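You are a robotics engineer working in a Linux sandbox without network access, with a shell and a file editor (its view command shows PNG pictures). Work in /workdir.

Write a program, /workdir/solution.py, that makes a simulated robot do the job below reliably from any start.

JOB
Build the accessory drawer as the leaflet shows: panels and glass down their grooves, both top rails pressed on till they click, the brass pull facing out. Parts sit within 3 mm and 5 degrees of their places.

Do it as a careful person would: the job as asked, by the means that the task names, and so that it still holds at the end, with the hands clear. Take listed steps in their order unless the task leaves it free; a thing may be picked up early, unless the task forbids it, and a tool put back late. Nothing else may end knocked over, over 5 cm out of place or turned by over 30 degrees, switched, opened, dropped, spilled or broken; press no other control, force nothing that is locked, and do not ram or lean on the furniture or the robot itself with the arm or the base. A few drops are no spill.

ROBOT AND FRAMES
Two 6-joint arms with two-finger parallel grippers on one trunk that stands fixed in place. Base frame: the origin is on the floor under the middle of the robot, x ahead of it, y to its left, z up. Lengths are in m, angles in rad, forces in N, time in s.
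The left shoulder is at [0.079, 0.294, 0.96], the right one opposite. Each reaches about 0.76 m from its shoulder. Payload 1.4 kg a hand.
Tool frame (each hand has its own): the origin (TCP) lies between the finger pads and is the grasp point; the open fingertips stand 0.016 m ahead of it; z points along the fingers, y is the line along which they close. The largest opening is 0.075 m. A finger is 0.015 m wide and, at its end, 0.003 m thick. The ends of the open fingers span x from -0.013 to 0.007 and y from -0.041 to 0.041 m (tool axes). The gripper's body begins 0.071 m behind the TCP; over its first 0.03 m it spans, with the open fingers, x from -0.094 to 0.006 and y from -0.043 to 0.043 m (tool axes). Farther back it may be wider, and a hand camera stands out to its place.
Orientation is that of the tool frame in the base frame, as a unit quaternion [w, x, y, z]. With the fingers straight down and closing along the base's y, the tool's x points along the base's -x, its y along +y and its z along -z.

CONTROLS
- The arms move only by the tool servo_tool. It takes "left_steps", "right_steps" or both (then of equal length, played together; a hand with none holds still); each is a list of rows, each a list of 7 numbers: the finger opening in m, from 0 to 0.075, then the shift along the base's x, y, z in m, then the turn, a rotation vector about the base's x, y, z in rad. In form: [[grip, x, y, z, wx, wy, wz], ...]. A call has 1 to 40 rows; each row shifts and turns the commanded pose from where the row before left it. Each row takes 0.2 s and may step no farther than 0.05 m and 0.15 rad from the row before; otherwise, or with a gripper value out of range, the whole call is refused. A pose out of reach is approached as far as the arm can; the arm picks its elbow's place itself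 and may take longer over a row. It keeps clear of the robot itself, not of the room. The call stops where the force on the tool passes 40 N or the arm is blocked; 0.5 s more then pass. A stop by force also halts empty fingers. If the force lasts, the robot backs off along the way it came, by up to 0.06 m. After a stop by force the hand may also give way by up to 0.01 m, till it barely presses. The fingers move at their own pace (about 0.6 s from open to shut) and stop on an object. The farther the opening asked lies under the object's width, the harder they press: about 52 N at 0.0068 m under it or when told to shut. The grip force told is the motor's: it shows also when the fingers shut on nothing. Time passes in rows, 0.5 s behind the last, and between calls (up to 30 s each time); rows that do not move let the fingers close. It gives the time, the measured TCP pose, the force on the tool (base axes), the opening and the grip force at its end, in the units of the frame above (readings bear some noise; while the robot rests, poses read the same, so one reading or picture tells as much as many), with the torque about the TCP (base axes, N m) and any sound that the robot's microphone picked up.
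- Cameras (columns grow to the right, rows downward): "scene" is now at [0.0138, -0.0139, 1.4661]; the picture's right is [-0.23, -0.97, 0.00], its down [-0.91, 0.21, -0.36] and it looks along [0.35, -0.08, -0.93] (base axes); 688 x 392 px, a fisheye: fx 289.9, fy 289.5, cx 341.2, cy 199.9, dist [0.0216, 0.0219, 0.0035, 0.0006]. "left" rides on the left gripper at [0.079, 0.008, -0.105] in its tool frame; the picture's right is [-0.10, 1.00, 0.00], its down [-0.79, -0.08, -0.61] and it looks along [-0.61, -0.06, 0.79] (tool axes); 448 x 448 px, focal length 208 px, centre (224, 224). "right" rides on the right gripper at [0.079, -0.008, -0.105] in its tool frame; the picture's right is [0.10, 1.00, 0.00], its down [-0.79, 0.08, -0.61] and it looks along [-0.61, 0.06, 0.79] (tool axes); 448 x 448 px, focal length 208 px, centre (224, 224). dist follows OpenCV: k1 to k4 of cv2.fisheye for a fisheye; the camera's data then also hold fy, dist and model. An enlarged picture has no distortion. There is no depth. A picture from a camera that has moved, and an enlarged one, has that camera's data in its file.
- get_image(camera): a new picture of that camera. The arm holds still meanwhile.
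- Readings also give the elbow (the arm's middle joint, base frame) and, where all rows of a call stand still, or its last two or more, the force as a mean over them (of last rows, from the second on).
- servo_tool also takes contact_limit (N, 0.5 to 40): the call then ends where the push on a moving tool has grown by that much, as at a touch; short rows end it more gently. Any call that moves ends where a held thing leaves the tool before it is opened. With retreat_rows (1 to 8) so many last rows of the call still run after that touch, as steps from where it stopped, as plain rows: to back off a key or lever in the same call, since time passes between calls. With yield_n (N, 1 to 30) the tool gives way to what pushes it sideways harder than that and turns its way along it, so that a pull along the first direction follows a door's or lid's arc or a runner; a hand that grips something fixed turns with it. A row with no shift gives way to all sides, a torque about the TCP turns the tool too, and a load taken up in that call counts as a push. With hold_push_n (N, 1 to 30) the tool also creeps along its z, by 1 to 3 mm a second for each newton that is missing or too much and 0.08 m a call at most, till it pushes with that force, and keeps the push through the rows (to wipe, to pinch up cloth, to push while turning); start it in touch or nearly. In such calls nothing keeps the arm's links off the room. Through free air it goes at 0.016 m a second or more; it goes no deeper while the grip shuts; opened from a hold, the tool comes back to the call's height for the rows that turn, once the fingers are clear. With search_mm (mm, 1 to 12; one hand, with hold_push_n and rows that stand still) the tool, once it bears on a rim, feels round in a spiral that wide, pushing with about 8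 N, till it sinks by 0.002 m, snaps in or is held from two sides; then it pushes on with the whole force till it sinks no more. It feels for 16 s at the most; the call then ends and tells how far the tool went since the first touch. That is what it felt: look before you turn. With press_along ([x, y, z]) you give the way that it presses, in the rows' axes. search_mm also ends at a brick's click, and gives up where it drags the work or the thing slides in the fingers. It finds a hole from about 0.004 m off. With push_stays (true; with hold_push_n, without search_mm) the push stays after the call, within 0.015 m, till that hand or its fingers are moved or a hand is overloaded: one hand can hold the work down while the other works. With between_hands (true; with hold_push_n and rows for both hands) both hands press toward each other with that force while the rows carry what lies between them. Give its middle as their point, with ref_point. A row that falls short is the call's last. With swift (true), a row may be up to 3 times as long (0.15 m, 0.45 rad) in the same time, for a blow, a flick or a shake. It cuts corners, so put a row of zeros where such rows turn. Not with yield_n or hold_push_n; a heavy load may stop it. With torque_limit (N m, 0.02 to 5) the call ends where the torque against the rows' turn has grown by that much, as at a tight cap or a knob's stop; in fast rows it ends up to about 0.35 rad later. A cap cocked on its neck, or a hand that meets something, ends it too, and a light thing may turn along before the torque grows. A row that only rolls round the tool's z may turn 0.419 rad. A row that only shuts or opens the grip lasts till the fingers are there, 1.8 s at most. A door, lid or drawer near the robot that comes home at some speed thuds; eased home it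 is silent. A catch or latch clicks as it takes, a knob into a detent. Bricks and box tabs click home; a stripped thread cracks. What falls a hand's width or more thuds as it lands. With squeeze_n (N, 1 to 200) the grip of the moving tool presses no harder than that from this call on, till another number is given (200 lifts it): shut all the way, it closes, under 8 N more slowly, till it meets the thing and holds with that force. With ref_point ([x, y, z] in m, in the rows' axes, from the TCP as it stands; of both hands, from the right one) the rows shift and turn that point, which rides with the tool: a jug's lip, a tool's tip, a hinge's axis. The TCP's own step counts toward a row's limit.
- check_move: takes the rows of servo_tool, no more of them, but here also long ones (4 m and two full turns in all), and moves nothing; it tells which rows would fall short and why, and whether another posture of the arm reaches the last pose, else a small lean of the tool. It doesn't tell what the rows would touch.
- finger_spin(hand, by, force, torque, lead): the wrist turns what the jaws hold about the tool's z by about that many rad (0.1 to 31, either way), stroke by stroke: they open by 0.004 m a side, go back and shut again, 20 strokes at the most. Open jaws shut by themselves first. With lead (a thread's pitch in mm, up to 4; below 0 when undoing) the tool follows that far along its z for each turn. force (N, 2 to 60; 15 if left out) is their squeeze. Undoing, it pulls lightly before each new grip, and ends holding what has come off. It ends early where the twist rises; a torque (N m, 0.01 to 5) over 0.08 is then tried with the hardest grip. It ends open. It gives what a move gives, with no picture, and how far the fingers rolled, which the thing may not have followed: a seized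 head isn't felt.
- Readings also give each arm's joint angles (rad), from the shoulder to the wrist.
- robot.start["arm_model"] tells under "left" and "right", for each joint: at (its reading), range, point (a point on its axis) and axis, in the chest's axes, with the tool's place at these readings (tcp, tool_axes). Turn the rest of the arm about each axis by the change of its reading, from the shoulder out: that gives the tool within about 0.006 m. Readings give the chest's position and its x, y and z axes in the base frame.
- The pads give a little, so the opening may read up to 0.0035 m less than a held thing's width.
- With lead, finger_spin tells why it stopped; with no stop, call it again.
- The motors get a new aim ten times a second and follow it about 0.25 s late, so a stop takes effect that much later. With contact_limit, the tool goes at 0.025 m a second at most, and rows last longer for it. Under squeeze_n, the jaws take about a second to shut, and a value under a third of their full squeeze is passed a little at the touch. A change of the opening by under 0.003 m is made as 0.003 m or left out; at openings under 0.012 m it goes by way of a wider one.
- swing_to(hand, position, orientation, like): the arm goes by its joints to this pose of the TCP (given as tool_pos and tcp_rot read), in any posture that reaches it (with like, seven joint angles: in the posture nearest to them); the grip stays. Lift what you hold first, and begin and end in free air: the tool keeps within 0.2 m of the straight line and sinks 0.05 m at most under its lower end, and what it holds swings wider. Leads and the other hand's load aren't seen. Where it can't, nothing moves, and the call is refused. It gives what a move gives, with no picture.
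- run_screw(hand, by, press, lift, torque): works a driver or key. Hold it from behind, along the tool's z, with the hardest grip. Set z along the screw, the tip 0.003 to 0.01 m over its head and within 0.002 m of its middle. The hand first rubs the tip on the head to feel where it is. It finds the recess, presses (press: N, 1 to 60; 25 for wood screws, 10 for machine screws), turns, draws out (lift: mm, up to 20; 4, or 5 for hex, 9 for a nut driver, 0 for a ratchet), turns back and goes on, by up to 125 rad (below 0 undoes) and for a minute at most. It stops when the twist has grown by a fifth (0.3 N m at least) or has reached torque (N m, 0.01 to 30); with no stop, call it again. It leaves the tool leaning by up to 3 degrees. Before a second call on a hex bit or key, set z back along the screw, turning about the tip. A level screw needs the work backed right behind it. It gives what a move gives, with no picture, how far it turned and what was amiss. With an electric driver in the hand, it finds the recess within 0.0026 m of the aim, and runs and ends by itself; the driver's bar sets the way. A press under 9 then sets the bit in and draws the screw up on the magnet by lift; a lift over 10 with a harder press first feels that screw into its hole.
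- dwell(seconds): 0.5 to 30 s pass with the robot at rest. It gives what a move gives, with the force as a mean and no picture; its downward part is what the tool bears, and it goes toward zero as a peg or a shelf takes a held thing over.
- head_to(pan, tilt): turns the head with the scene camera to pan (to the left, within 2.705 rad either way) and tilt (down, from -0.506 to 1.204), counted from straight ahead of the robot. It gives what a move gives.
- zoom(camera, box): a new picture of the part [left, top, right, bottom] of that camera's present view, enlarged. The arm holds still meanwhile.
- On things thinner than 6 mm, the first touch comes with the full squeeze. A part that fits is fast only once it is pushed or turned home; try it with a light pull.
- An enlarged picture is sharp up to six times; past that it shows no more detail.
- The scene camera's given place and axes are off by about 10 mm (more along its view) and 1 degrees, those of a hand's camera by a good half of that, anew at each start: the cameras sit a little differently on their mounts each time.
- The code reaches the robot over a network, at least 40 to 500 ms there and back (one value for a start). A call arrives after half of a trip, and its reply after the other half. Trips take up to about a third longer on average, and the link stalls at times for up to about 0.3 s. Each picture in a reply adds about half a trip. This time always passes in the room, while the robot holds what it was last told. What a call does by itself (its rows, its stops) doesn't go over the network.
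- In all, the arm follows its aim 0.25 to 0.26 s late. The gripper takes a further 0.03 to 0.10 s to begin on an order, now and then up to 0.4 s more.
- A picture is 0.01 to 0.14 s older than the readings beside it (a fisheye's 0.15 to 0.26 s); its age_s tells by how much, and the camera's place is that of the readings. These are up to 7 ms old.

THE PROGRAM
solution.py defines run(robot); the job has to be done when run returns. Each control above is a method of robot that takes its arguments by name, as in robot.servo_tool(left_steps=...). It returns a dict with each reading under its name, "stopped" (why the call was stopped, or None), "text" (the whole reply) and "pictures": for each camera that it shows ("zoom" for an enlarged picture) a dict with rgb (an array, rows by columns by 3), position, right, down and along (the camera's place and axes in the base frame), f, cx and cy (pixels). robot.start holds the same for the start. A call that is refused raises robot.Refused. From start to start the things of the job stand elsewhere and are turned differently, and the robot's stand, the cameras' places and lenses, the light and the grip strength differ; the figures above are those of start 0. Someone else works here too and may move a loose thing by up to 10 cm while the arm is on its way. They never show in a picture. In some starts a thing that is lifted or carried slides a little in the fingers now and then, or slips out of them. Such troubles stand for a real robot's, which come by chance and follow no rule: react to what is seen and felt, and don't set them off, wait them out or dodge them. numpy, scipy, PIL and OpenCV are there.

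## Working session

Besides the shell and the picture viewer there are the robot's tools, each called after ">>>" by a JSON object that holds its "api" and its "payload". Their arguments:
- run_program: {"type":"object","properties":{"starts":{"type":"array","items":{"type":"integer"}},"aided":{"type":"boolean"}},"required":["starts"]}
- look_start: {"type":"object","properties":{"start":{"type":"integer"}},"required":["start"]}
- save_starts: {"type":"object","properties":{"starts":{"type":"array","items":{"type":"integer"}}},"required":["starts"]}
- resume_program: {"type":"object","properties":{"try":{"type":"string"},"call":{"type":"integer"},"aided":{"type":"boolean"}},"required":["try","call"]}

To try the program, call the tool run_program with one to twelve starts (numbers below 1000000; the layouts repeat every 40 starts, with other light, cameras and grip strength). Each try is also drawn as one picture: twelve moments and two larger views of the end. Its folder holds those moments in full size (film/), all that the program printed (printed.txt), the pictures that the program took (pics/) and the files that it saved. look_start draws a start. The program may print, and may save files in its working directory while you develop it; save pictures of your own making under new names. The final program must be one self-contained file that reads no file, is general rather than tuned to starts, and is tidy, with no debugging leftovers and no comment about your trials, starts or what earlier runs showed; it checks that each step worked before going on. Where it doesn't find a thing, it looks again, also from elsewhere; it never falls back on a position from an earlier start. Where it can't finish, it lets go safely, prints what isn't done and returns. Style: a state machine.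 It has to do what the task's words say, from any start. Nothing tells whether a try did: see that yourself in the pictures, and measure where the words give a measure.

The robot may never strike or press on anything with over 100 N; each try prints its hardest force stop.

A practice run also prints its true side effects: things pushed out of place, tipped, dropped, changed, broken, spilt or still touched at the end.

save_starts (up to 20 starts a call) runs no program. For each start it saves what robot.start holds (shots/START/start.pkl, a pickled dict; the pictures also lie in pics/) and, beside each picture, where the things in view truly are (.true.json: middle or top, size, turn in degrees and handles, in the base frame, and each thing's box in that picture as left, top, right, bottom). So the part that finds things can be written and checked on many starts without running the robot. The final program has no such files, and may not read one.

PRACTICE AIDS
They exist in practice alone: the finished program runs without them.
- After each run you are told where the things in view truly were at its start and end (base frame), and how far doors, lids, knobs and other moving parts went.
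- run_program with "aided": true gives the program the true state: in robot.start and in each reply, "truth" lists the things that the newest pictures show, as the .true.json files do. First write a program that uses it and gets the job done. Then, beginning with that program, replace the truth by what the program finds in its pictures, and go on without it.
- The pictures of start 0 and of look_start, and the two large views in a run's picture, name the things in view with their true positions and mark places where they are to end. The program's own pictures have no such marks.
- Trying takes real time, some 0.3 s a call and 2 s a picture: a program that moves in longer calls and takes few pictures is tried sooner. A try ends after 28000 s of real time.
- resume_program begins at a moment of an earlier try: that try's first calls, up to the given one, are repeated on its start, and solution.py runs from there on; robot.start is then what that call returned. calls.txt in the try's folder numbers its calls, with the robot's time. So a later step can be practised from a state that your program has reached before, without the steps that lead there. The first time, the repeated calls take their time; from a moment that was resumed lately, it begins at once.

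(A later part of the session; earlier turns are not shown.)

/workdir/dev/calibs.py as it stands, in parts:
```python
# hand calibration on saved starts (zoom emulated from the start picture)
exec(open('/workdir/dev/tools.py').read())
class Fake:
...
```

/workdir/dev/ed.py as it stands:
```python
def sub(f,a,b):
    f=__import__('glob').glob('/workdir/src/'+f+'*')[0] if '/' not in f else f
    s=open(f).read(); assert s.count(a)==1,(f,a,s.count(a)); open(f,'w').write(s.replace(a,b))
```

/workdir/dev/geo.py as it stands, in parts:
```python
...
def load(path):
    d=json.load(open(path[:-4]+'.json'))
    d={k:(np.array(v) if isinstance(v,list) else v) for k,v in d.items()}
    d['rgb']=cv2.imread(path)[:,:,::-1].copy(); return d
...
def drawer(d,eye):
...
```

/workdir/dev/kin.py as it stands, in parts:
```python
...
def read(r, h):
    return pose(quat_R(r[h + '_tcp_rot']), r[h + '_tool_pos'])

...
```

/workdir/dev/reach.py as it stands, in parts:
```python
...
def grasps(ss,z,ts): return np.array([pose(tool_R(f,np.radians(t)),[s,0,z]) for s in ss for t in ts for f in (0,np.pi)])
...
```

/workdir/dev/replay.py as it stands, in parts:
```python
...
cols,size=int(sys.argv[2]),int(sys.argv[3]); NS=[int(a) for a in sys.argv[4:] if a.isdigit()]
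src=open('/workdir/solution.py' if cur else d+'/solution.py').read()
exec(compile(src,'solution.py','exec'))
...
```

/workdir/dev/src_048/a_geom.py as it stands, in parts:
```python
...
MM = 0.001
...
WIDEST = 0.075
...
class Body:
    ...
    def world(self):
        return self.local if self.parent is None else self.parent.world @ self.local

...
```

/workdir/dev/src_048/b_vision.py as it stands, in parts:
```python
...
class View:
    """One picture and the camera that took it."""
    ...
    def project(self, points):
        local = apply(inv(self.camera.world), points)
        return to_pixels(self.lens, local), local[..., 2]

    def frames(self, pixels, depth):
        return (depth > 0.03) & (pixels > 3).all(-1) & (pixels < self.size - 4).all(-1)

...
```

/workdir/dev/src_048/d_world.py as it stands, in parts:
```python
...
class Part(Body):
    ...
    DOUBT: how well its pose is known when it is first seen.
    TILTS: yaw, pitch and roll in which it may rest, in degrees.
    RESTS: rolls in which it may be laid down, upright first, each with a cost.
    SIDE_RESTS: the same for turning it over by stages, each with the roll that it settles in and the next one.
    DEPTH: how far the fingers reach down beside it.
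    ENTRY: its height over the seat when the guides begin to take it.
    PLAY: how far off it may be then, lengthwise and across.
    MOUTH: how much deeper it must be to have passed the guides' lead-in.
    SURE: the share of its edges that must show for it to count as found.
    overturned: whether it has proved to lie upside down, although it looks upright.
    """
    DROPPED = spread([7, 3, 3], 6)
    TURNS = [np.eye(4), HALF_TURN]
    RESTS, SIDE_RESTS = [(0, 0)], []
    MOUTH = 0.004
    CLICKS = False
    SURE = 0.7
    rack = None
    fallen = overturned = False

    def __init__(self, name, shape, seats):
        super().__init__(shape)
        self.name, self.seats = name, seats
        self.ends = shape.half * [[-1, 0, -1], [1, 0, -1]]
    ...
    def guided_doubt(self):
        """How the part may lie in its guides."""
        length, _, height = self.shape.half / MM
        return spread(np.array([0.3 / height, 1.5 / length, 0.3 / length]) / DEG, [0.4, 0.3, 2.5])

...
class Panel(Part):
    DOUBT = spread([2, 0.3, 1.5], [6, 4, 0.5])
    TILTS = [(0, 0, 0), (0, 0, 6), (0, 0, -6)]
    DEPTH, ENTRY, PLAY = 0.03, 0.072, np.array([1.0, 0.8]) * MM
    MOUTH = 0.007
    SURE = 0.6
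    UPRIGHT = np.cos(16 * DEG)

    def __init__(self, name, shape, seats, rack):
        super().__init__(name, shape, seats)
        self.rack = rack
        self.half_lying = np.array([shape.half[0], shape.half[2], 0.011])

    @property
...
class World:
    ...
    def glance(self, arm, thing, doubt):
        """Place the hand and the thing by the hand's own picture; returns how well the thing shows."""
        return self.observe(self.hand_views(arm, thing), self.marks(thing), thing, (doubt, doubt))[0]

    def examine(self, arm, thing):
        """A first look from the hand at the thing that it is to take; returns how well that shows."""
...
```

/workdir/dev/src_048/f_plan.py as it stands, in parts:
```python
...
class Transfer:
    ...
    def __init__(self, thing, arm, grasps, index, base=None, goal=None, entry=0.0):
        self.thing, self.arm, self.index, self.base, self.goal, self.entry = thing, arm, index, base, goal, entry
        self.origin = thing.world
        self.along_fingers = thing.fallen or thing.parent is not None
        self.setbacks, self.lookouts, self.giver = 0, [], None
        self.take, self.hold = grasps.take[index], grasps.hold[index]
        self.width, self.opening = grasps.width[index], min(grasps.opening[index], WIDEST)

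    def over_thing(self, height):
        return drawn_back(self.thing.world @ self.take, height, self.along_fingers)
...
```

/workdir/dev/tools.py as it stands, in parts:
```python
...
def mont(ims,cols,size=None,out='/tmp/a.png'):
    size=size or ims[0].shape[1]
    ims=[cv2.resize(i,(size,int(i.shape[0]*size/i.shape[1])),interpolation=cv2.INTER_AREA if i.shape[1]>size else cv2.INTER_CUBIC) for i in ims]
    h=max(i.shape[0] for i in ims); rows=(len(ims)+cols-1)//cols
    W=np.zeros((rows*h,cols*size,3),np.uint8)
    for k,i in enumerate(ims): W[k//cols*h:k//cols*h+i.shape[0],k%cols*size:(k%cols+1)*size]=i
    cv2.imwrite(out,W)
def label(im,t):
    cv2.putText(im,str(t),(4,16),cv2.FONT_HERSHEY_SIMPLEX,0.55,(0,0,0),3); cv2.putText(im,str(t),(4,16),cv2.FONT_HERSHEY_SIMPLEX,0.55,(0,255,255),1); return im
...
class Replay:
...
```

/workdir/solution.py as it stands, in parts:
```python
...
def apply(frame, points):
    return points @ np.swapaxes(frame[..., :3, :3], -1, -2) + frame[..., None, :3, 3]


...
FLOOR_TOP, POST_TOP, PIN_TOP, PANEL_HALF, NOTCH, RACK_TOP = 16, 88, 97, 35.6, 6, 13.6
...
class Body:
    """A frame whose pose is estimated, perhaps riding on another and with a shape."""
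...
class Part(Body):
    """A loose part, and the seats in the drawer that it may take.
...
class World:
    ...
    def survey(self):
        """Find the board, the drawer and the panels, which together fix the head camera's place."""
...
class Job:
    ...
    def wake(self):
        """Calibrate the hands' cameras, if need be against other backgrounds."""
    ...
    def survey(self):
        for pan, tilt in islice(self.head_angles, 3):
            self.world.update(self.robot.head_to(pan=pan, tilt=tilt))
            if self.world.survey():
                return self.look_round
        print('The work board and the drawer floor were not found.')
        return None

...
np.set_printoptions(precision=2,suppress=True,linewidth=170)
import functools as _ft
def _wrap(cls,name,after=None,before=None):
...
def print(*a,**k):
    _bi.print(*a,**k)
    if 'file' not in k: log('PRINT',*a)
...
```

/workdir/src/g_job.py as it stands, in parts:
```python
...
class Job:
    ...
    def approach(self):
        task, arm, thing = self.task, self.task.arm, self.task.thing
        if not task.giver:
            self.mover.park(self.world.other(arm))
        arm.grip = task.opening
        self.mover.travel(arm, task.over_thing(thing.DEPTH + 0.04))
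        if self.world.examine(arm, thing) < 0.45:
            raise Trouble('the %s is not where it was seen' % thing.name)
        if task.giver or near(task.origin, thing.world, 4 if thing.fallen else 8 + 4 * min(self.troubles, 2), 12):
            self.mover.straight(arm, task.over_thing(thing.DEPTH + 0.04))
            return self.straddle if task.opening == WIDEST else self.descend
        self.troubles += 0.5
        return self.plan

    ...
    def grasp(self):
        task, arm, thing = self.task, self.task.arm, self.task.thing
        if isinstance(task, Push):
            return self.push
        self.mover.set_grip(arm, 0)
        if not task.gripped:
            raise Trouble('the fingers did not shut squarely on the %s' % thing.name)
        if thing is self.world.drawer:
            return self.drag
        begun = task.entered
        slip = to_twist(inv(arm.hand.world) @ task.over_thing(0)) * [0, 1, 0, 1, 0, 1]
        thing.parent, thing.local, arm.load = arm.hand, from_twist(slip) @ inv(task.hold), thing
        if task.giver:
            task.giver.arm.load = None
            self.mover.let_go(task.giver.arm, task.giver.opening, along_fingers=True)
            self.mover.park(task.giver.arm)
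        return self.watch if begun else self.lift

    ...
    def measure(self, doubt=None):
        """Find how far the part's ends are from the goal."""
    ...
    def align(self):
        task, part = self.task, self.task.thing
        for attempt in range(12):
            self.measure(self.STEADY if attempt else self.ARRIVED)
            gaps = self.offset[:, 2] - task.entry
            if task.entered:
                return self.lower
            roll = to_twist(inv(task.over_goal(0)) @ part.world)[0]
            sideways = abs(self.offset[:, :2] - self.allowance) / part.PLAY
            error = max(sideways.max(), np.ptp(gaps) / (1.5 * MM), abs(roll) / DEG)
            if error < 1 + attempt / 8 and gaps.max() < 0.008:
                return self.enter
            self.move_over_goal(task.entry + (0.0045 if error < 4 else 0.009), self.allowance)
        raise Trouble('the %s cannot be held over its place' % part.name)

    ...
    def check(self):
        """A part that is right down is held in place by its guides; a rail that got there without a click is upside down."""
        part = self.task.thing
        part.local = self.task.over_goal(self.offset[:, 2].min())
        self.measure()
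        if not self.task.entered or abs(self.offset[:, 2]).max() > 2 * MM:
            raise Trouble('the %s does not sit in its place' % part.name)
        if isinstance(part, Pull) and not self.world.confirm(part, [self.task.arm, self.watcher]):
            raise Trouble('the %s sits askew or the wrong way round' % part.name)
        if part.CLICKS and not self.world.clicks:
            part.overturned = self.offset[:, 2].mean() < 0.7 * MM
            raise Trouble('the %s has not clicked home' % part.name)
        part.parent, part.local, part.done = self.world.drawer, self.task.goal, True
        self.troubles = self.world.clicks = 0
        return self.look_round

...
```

```bash
cd /workdir && export OMP_NUM_THREADS=1; cat > /tmp/e.py <<'EOF'
exec(open('dev/ed.py').read())
sub('g_', "abs(self.offset[:, 2]).max() > 2 * MM:", "abs(self.offset[:, 2]).max() > part.FLUSH:")
sub('d_', "    MOUTH = 0.004\n", "    MOUTH, FLUSH = 0.004, 0.002\n")
sub('d_', "    MOUTH = 0.007\n", "    MOUTH, FLUSH = 0.007, 0.003\n")
sub('d_', "    SURE: the share", "    FLUSH: how far over its seat it may seem to be when it is right down.\n    SURE: the share")
sub('g_', '''        if self.world.examine(arm, thing) < 0.45:
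''', '''        shows = self.world.glance(arm, thing, thing.guided_doubt()) if task.resumed else self.world.examine(arm, thing)
        if shows < 0.45:
''')
sub('g_', '''        begun = task.entered
''', '')
sub('g_', "return self.watch if begun else self.lift", "return self.watch if task.resumed else self.lift")
sub('g_', '''            self.measure(self.STEADY if attempt else self.ARRIVED)
''', '''            doubt = self.STEADY if attempt else self.ARRIVED
            self.measure(None if task.entered else doubt)
''')
sub('f_', '''        self.width, self.opening = grasps.width[index], min(grasps.opening[index], WIDEST)
''', '''        self.width, self.opening = grasps.width[index], min(grasps.opening[index], WIDEST)
        self.resumed = entry > 0 and self.entered
''')
EOF
python3 /tmp/e.py; grep -n "" runs/049_start305/dbg.txt | grep -B42 -A45 "check: the brass" | grep -v "best" | cut -c1-170
```

```text
368:   456 obs l[-2.4 -2.2 -3.3|-9.6 -4.1 1.9] M 81/84/88 T 80/91/00 d[-0.1 -0.0 0.0|0.1 0.0 -0.2]
369:456 583s WATCH
370:   lookout (278.6 -103.5 962.5 | y-120.0 p53.0 r-180.0)
371:   459 obs r[-1.6 3.3 -3.4|16.8 -7.6 -1.7] M 80
372:459 591s TELL_WAY_ROUND
373:   464 obs l[-2.3 -2.4 -3.4|-8.5 -4.4 0.2] r[-1.8 3.3 -3.4|17.1 -7.9 -2.1] M 84/93/89/95/89 T 94/00/74/00/81 d[0.1 0.1 0.2|-0.2 0.1 0.2]
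374:      OFF [-5.4  2.1 52.3 -5.4  2.6 52.3] roll 0.2 lead [0. 0. 0.] inhand [0.1 0.6 0.4|-0.1 -0.1 -1.4]
382:467 591s ALIGN
383:   472 obs l[-2.3 -2.8 -3.4|-7.8 -4.4 0.8] r[-1.8 3.3 -3.4|17.2 -7.9 -2.1] M 84/92/89/94/90 T 94/00/78/00/85 d[0.1 0.0 0.0|-0.0 -0.0 0.0]
384:      OFF [-6.   2.  51.5 -6.   2.6 51.8] roll 0.2 lead [0. 0. 0.] inhand [0.1 0.6 0.4|-0.1 -0.1 -1.4]
385:   478 obs l[-2.3 -3.0 -3.3|-7.5 -4.4 1.0] r[-1.8 3.3 -3.3|17.2 -7.9 -2.2] M 89/94/87/93/87 T 93/00/76/00/77 d[-0.1 0.0 -0.2|0.0 -0.1 -0.1]
386:      OFF [ 0.  -0.3 22.7  0.  -0.4 22.8] roll 0.1 lead [1. 0. 1.] inhand [0.0 0.6 0.2|-0.1 -0.2 -1.4]
387:   484 obs l[-2.2 -3.2 -3.4|-6.8 -4.5 0.9] r[-1.7 3.3 -3.4|17.2 -7.9 -2.3] M 91/93/85/91/87 T 92/00/74/00/75 d[-0.0 -0.0 -0.1|0.0 -0.0 -0.0]
388:      OFF [-1.  -1.7 17.9 -1.  -1.9 18.2] roll -0.6 lead [ 2. -1.  2.] inhand [0.0 0.6 0.1|-0.1 -0.2 -1.5]
389:   490 obs l[-2.2 -3.3 -3.4|-6.7 -4.7 1.8] r[-1.7 3.3 -3.4|17.2 -7.8 -2.3] M 86/94/82/91/84 T 93/00/74/00/77 d[0.0 0.0 0.1|0.0 0.0 -0.0]
390:      OFF [ 0.5  1.3 17.2  0.5  1.2 17.1] roll 0.2 lead [1. 0. 2.] inhand [0.0 0.6 0.2|-0.0 -0.2 -1.5]
391:   496 obs l[-2.2 -3.4 -3.4|-6.8 -4.5 1.6] r[-1.7 3.3 -3.4|17.2 -7.8 -2.3] M 90/93/84/90/86 T 93/00/78/00/80 d[-0.1 0.0 -0.1|0.0 -0.1 -0.0]
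392:      OFF [ 0.  -1.  16.6  0.  -1.2 16.5] roll -0.4 lead [ 2. -1.  5.] inhand [-0.0 0.6 0.1|-0.0 -0.3 -1.5]
393:   502 obs l[-2.2 -3.5 -3.1|-7.1 -4.5 1.3] r[-1.7 3.3 -3.4|17.2 -7.8 -2.3] M 89/93/86/89/86 T 92/00/74/00/73 d[-0.0 -0.0 -0.0|0.0 -0.0 0.0]
394:      OFF [-0.  -0.4 19.3 -0.  -0.3 19.6] roll -0.3 lead [ 2. -1.  5.] inhand [-0.1 0.5 0.1|-0.0 -0.3 -1.5]
395:502 608s ENTER
396:   508 obs l[-2.3 -3.4 -3.3|-6.7 -4.8 1.4] r[-1.7 3.3 -3.5|17.2 -7.6 -2.4] M 89/94/73/90/73 T 93/00/76/00/77 d[-0.1 0.1 0.0|-0.0 0.0 0.0]
397:      OFF [ 0.7  0.1  9.9  0.7  0.2 10.1] roll 0.3 lead [ 2.  0. -0.] inhand [-0.1 0.6 0.1|-0.1 -0.3 -1.5]
398:508 612s LOWER
399:   514 obs l[-2.3 -3.1 -3.4|-6.6 -5.1 1.7] r[-1.7 3.4 -3.5|17.1 -7.5 -2.2] M 84/92/74/94/76 T 81/00/86/00/83 d[0.5 2.4 0.2|0.0 0.2 0.8]
400:      OFF [-0.3  0.2  6.8 -0.4  0.3  4.9] roll 0.5 lead [ 2.  0. -9.] inhand [0.0 2.7 0.2|-0.6 -0.3 -0.4]
401:   520 obs l[-2.4 -2.9 -3.2|-7.2 -5.4 1.4] r[-1.7 3.4 -3.6|17.0 -7.4 -2.1] M 87/94/82/93/81 T 83/00/83/00/84 d[1.1 0.0 0.2|-0.0 0.1 0.0]
402:      OFF [-0.4  0.2  6.7 -0.4  0.4  4.8] roll 1.1 lead [  1.  -0. -19.] inhand [0.1 2.6 0.2|-0.6 -0.3 -0.4]
403:   526 obs l[-2.4 -2.8 -3.3|-6.9 -5.7 1.0] r[-1.7 3.4 -3.7|17.0 -7.2 -2.2] M 88/95/85/94/76 T 85/00/83/00/86 d[1.5 -0.0 0.3|-0.0 0.1 0.3]
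404:      OFF [-0.4  0.2  6.8 -0.4  0.4  4.7] roll 1.5 lead [  1.   0. -28.] inhand [0.1 2.4 0.3|-0.5 -0.2 -0.6]
405:526 620s RELEASE
406:   grip 0.04
407:529 627s CHECK
408:   534 obsn l[-1.7 -2.6 -3.2|-7.0 -3.6 0.5] r[-1.8 3.4 -3.5|17.1 -7.8 -2.1] M 92/93/78/82/79 T 69/32/77/00/73 d[1.3 -3.3 -0.6|0.1 -0.1 -2.0]
409:      OFF [ 0.1  0.3  4.2  0.1 -0.2  4.8] roll 1.3 lead [0. 0. 0.] inhand [0.8 -1.1 -0.6|0.0 -2.6 -53.4]
410:PRINT check: the brass pull does not sit in its place
411:534 627s RECOVER
412:   grip 0.04
413:536 633s LOOK_ROUND
429:547 646s PLAN
430:TASK brass pull left to drawer floor take (-0.0 0.0 13.5 | y180.0 p0.0 r180.0) goal (0.0 -105.9 75.8 | y0.0 p0.0 r0.0) ()
431:547 646s APPROACH
432:   550 obs l[-1.9 -2.4 -3.0|-8.4 -4.2 -1.8] M 82
435:551 667s DESCEND
436:   554 obs l[-2.0 -2.4 -2.8|-8.6 -3.6 -1.1] M 76/88 T 81/83 d[-0.7 0.2 0.1|-0.1 0.0 -0.1]
437:   557 obs l[-2.0 -2.5 -2.9|-8.8 -4.1 -0.5] M 76/88 T 85/81 d[-0.1 -0.3 0.1|-0.2 -0.0 0.9]
438:557 673s GRASP
439:   grip 0.0241
440:558 677s LIFT
441:   562 obs l[-2.5 -2.1 -3.0|-10.6 -4.0 1.8] M 80/86/90 T 82/84/00 d[-0.2 -1.3 0.1|0.1 -0.2 0.2]
442:562 678s CARRY
443:   566 obs l[-2.5 -2.3 -3.4|-10.7 -4.0 2.5] M 79/90/90 T 81/94/00 d[-0.1 -1.5 -0.1|-0.1 0.0 -0.2]
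444:566 681s WATCH
445:   lookout (279.2 -103.6 962.5 | y-120.0 p53.0 r-180.0)
446:   569 obs r[-1.8 3.3 -3.4|16.6 -7.9 -1.6] M 81
447:569 690s TELL_WAY_ROUND
448:   574 obs l[-2.4 -2.3 -3.5|-9.0 -4.3 0.4] r[-1.8 3.3 -3.5|16.7 -7.6 -1.6] M 90/95/86/96/82 T 95/00/82/00/84 d[0.2 0.2 0.2|-0.2 0.1 0.3]
449:      OFF [-1.2  1.8 52.  -1.2  2.2 53.7] roll 0.5 lead [-0.  0.  0.] inhand [-0.1 -2.6 0.2|-0.9 -0.1 2.8]
```

```bash
cd /workdir && export OMP_NUM_THREADS=1; sed -n '/^def drawer_shape/,/^def board_shape/p' src/a_geom.py; grep -n "def post\|def groove" -A16 src/a_geom.py | head -40; python3 dev/pics.py runs/049_start179 4 400 13 14 15 16 17 18 19; for f in runs/0[34]*/dbg.txt; do grep -A14 -m1 SURVEY $f | grep "best drawer" | tail -2 | awk '{printf "%s ", $5}'; echo $f; done | awk '{d=$1-$2; if (d<0) d=-d; printf "%.2f\n", d}' | sort | uniq -c | tr '\n' ';'
```

```text
def drawer_shape():
    blocks = [block(-149.8, 149.8, -109.8, 109.8, 0, FLOOR_TOP - 0.2)]
    lines = loop(blocks[0][4:]) + loop(rectangle(-149.8, 149.8, -109.8, 109.8, 0.7))
    lines += loop(rectangle(-126, 126, -86, 86, FLOOR_TOP + 0.4))
    for sy, groove in ((1, 4.4), (-1, 2.3)):
        for sx in (1, -1):
            for whole, piece in zip((blocks, lines), post_parts(groove)):
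                whole += list(piece * [-sx, -sy, 1] + [150 * sx, 110 * sy, 0])
    return Shape(blocks, lines)


def board_shape():
190:def post_parts(groove):
191-    """Blocks and lines of a corner post, measured inward from the drawer's corner."""
192-    side, lead, mouth = 4.4, 1.5, POST_TOP - 5
193-    blocks = [block(9, 13, 4, 8, POST_TOP, PIN_TOP)]
194-    for extra, top in ((0, mouth), (lead, POST_TOP)):
195-        a, b = side + extra, groove + extra
196-        blocks += [block(0, 16.4 - extra, 0, 16.4 - extra, 1, top), block(0, 22, 0, 11 - b, 1, top),
197-                   block(0, 11 - a, 0, 22, 1, top), block(11 + a, 22, 11 + b, 22, 1, top)]
198-    a, b, core = side + lead, groove + lead, 16.4 - lead
199-    outline = [(0, 0), (22, 0), (22, 11 - b), (core, 11 - b), (core, core), (11 - a, core), (11 - a, 22), (0, 22)]
200-    lines = loop([(x, y, POST_TOP) for x, y in outline]) + loop(rectangle(11 + a, 22, 11 + b, 22, POST_TOP))
201-    lines += [((x, y, FLOOR_TOP), (x, y, POST_TOP)) for x in (0, 22) for y in (0, 22)]
202-    for s in (-1, 1):
203-        lines += [((22, 11 + s * groove, FLOOR_TOP), (22, 11 + s * groove, mouth)),
204-                  ((11 + s * side, 22, FLOOR_TOP), (11 + s * side, 22, mouth))]
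205-    return np.array(blocks), np.array(lines, float)
206-
      4 0.00;      5 0.01;      1 0.02;      2 0.03;      3 0.04;      4 0.05;      3 0.06;      3 0.07;      4 0.08;      6 0.09;      9 0.10;      5 0.11;     12 0.12;      4 0.13;      3 0.14;      2 0.16;      4 0.17;      5 0.18;      5 0.19;      3 0.20;      3 0.21;      2 0.22;      2 0.23;      4 0.25;      1 0.27;      2 0.30;      2 0.31;      1 0.32;
```

View /tmp/a.png

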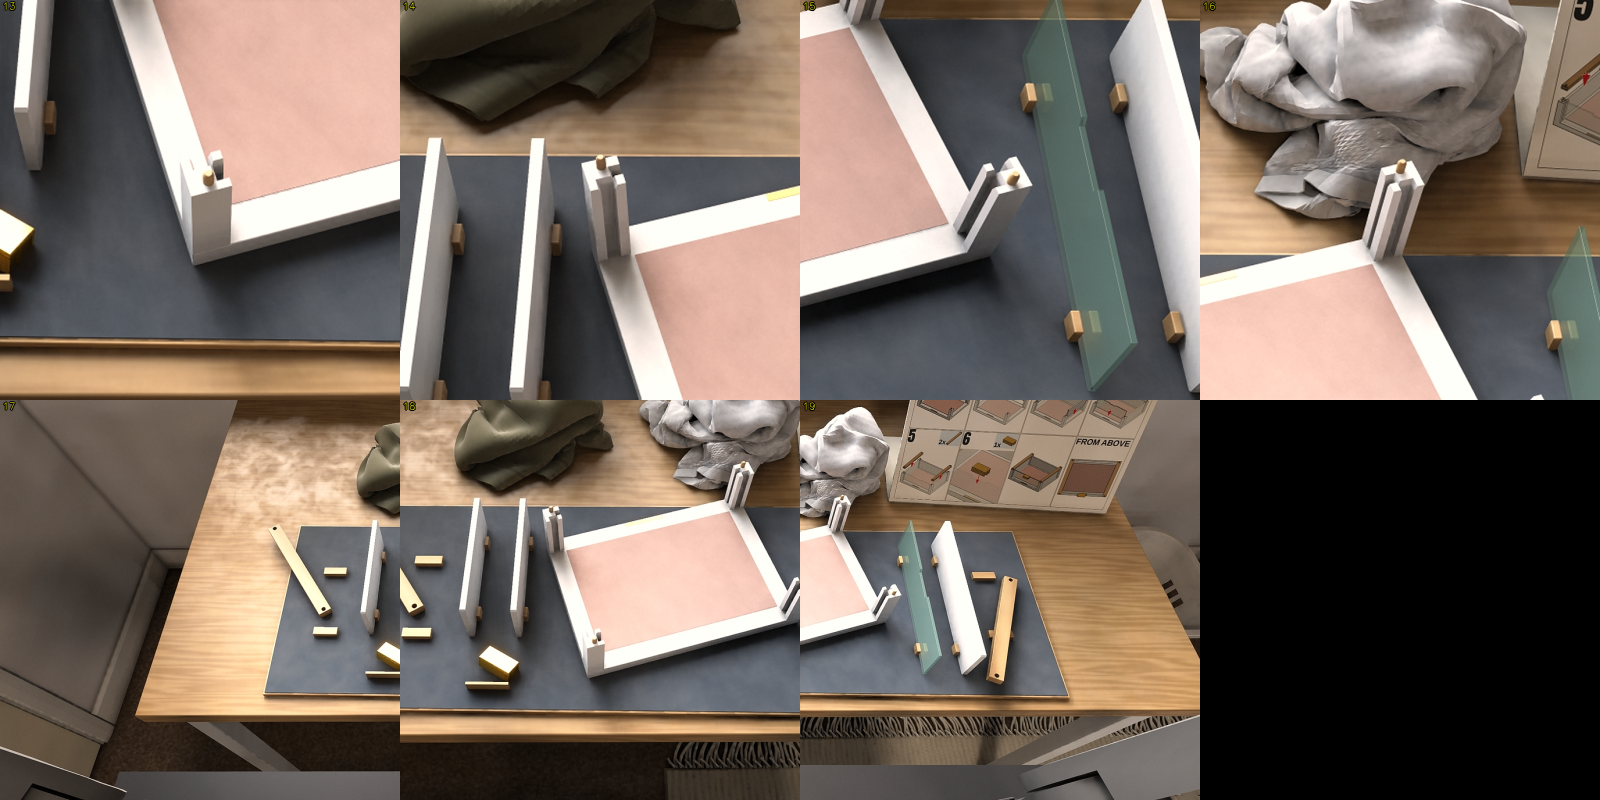

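```bash
cd /workdir && export OMP_NUM_THREADS=1; sed -n '/def colours/,/^$/p' src/b_vision.py; cat > dev/plate.py <<'EOF'
# replays the survey of each run, saves rectified strips of both long rims
exec(open('/workdir/dev/tools.py').read())
out={}
for d in sys.argv[2:]:
    ns={}; exec(compile(open(d+'/solution.py').read().split('import functools as _ft')[0],'s','exec'),ns)
    R=Replay(d); J=ns['Job'](R); w=J.world; V=[]
    ov=w.overview
    w.overview=lambda: (V.append(ov()),V[-1])[1]
    try: J.wake(); J.survey()
    except Exception as e: print(d,'err',repr(e)); continue
    out[d]=dict(lens=[v.lens for v in V[-1]],head=w.head.world,drawer=w.drawer.world)
pickle.dump(out,open(sys.argv[1],'wb'))
EOF
(timeout 570 python3 dev/plate.py /tmp/p1.pkl runs/047_* runs/046_start159 runs/046_start160 & timeout 570 python3 dev/plate.py /tmp/p2.pkl runs/049_* runs/046_start161 runs/046_start163; wait); cat > /tmp/t.py <<'EOF'
exec(open('/workdir/dev/tools.py').read())
D={**pickle.load(open('/tmp/p1.pkl','rb')),**pickle.load(open('/tmp/p2.pkl','rb'))}
ims=[]
for d,e in D.items():
    strips=[]
    for turn in Part.TURNS:
        x,y=np.meshgrid(np.arange(-50,50,.5),np.arange(-80,-120,-.5))
        P=apply(e['drawer']@turn,np.stack([x,y,0*x+FLOOR_TOP],-1).reshape(-1,3)*MM)
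        best=None
        for lens in e['lens']:
            v=View(lens,Body(None,None,e['head'])); px,dep=v.project(P); ok=v.frames(px,dep).mean()
            if best is None or ok>best[0]: best=ok,cv2.remap(np.asarray(lens['rgb'])[...,::-1].copy(),*px.reshape(*x.shape,2).astype(np.float32).transpose(2,0,1),cv2.INTER_LINEAR)
        strips.append(best[1])
    ims.append(label(np.vstack(strips),d[-3:]))
mont(ims,7,200)
EOF
python3 /tmp/t.py
```

```text
    def colours(self, body, scale):
        """What the picture shows along the body's ribs, if these are drawn in toward its middle."""
        return sample(self.image, self.project(apply(body.world, scale * body.shape.hull[None]))[0])
```

View /tmp/a.png

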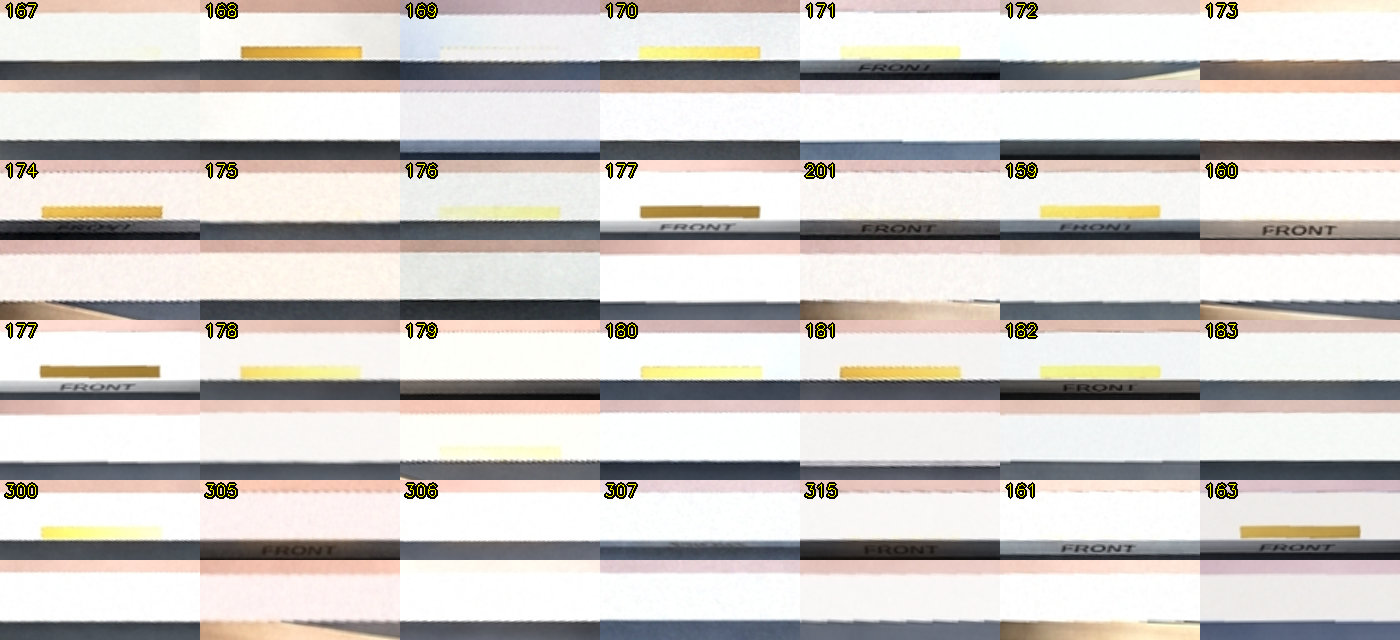

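```bash
cd /workdir && ls && wc -l src/*.py && ls dev && ls runs | tail -15
```

```text
dev
pics
runs
shots
solution.py
src
start0
   353 src/a_geom.py
   390 src/b_vision.py
   201 src/c_arm.py
   531 src/d_world.py
   129 src/e_move.py
   454 src/f_plan.py
   375 src/g_job.py
  2433 total
at.py
atconf.py
bench.py
c1.pkl
c2.pkl
calib.py
calibs.py
calls.py
cases.py
checks.py
cmp.py
conf
conf1.py
conf2.py
drop.py
e1.py
e2.py
e3.py
e4.py
e5.py
e6.py
e7.py
e8.py
e9.py
ed.py
elbows.py
ends.py
enters.py
fallen.py
fault.py
feas.py
fing.py
flip.py
fliptest.py
fpics.py
g1.py
g2.py
g3.py
geo.py
hook.py
kin.py
looks.py
mk
mkpull.py
mont.py
moved.py
ovsets.py
path.py
pic.py
pics.py
plate.py
pseudo.py
pulldim.py
pullfind.py
pullseq.py
pullsets.pkl
pullsim.py
pulltest.py
reach.py
rec.py
recov.py
replay.py
seg.sh
selfc.py
simplan.py
snap.py
snaps
solution_033.py
src_026
src_032
src_033
src_035
src_037
src_038
src_039
src_046b
src_047
src_048
src_before_handover
t1.py
tools.py
track.py
verify.py
047_start176
047_start177
047_start201
049_start177
049_start178
049_start179
049_start180
049_start181
049_start182
049_start183
049_start300
049_start305
049_start306
049_start307
049_start315
```

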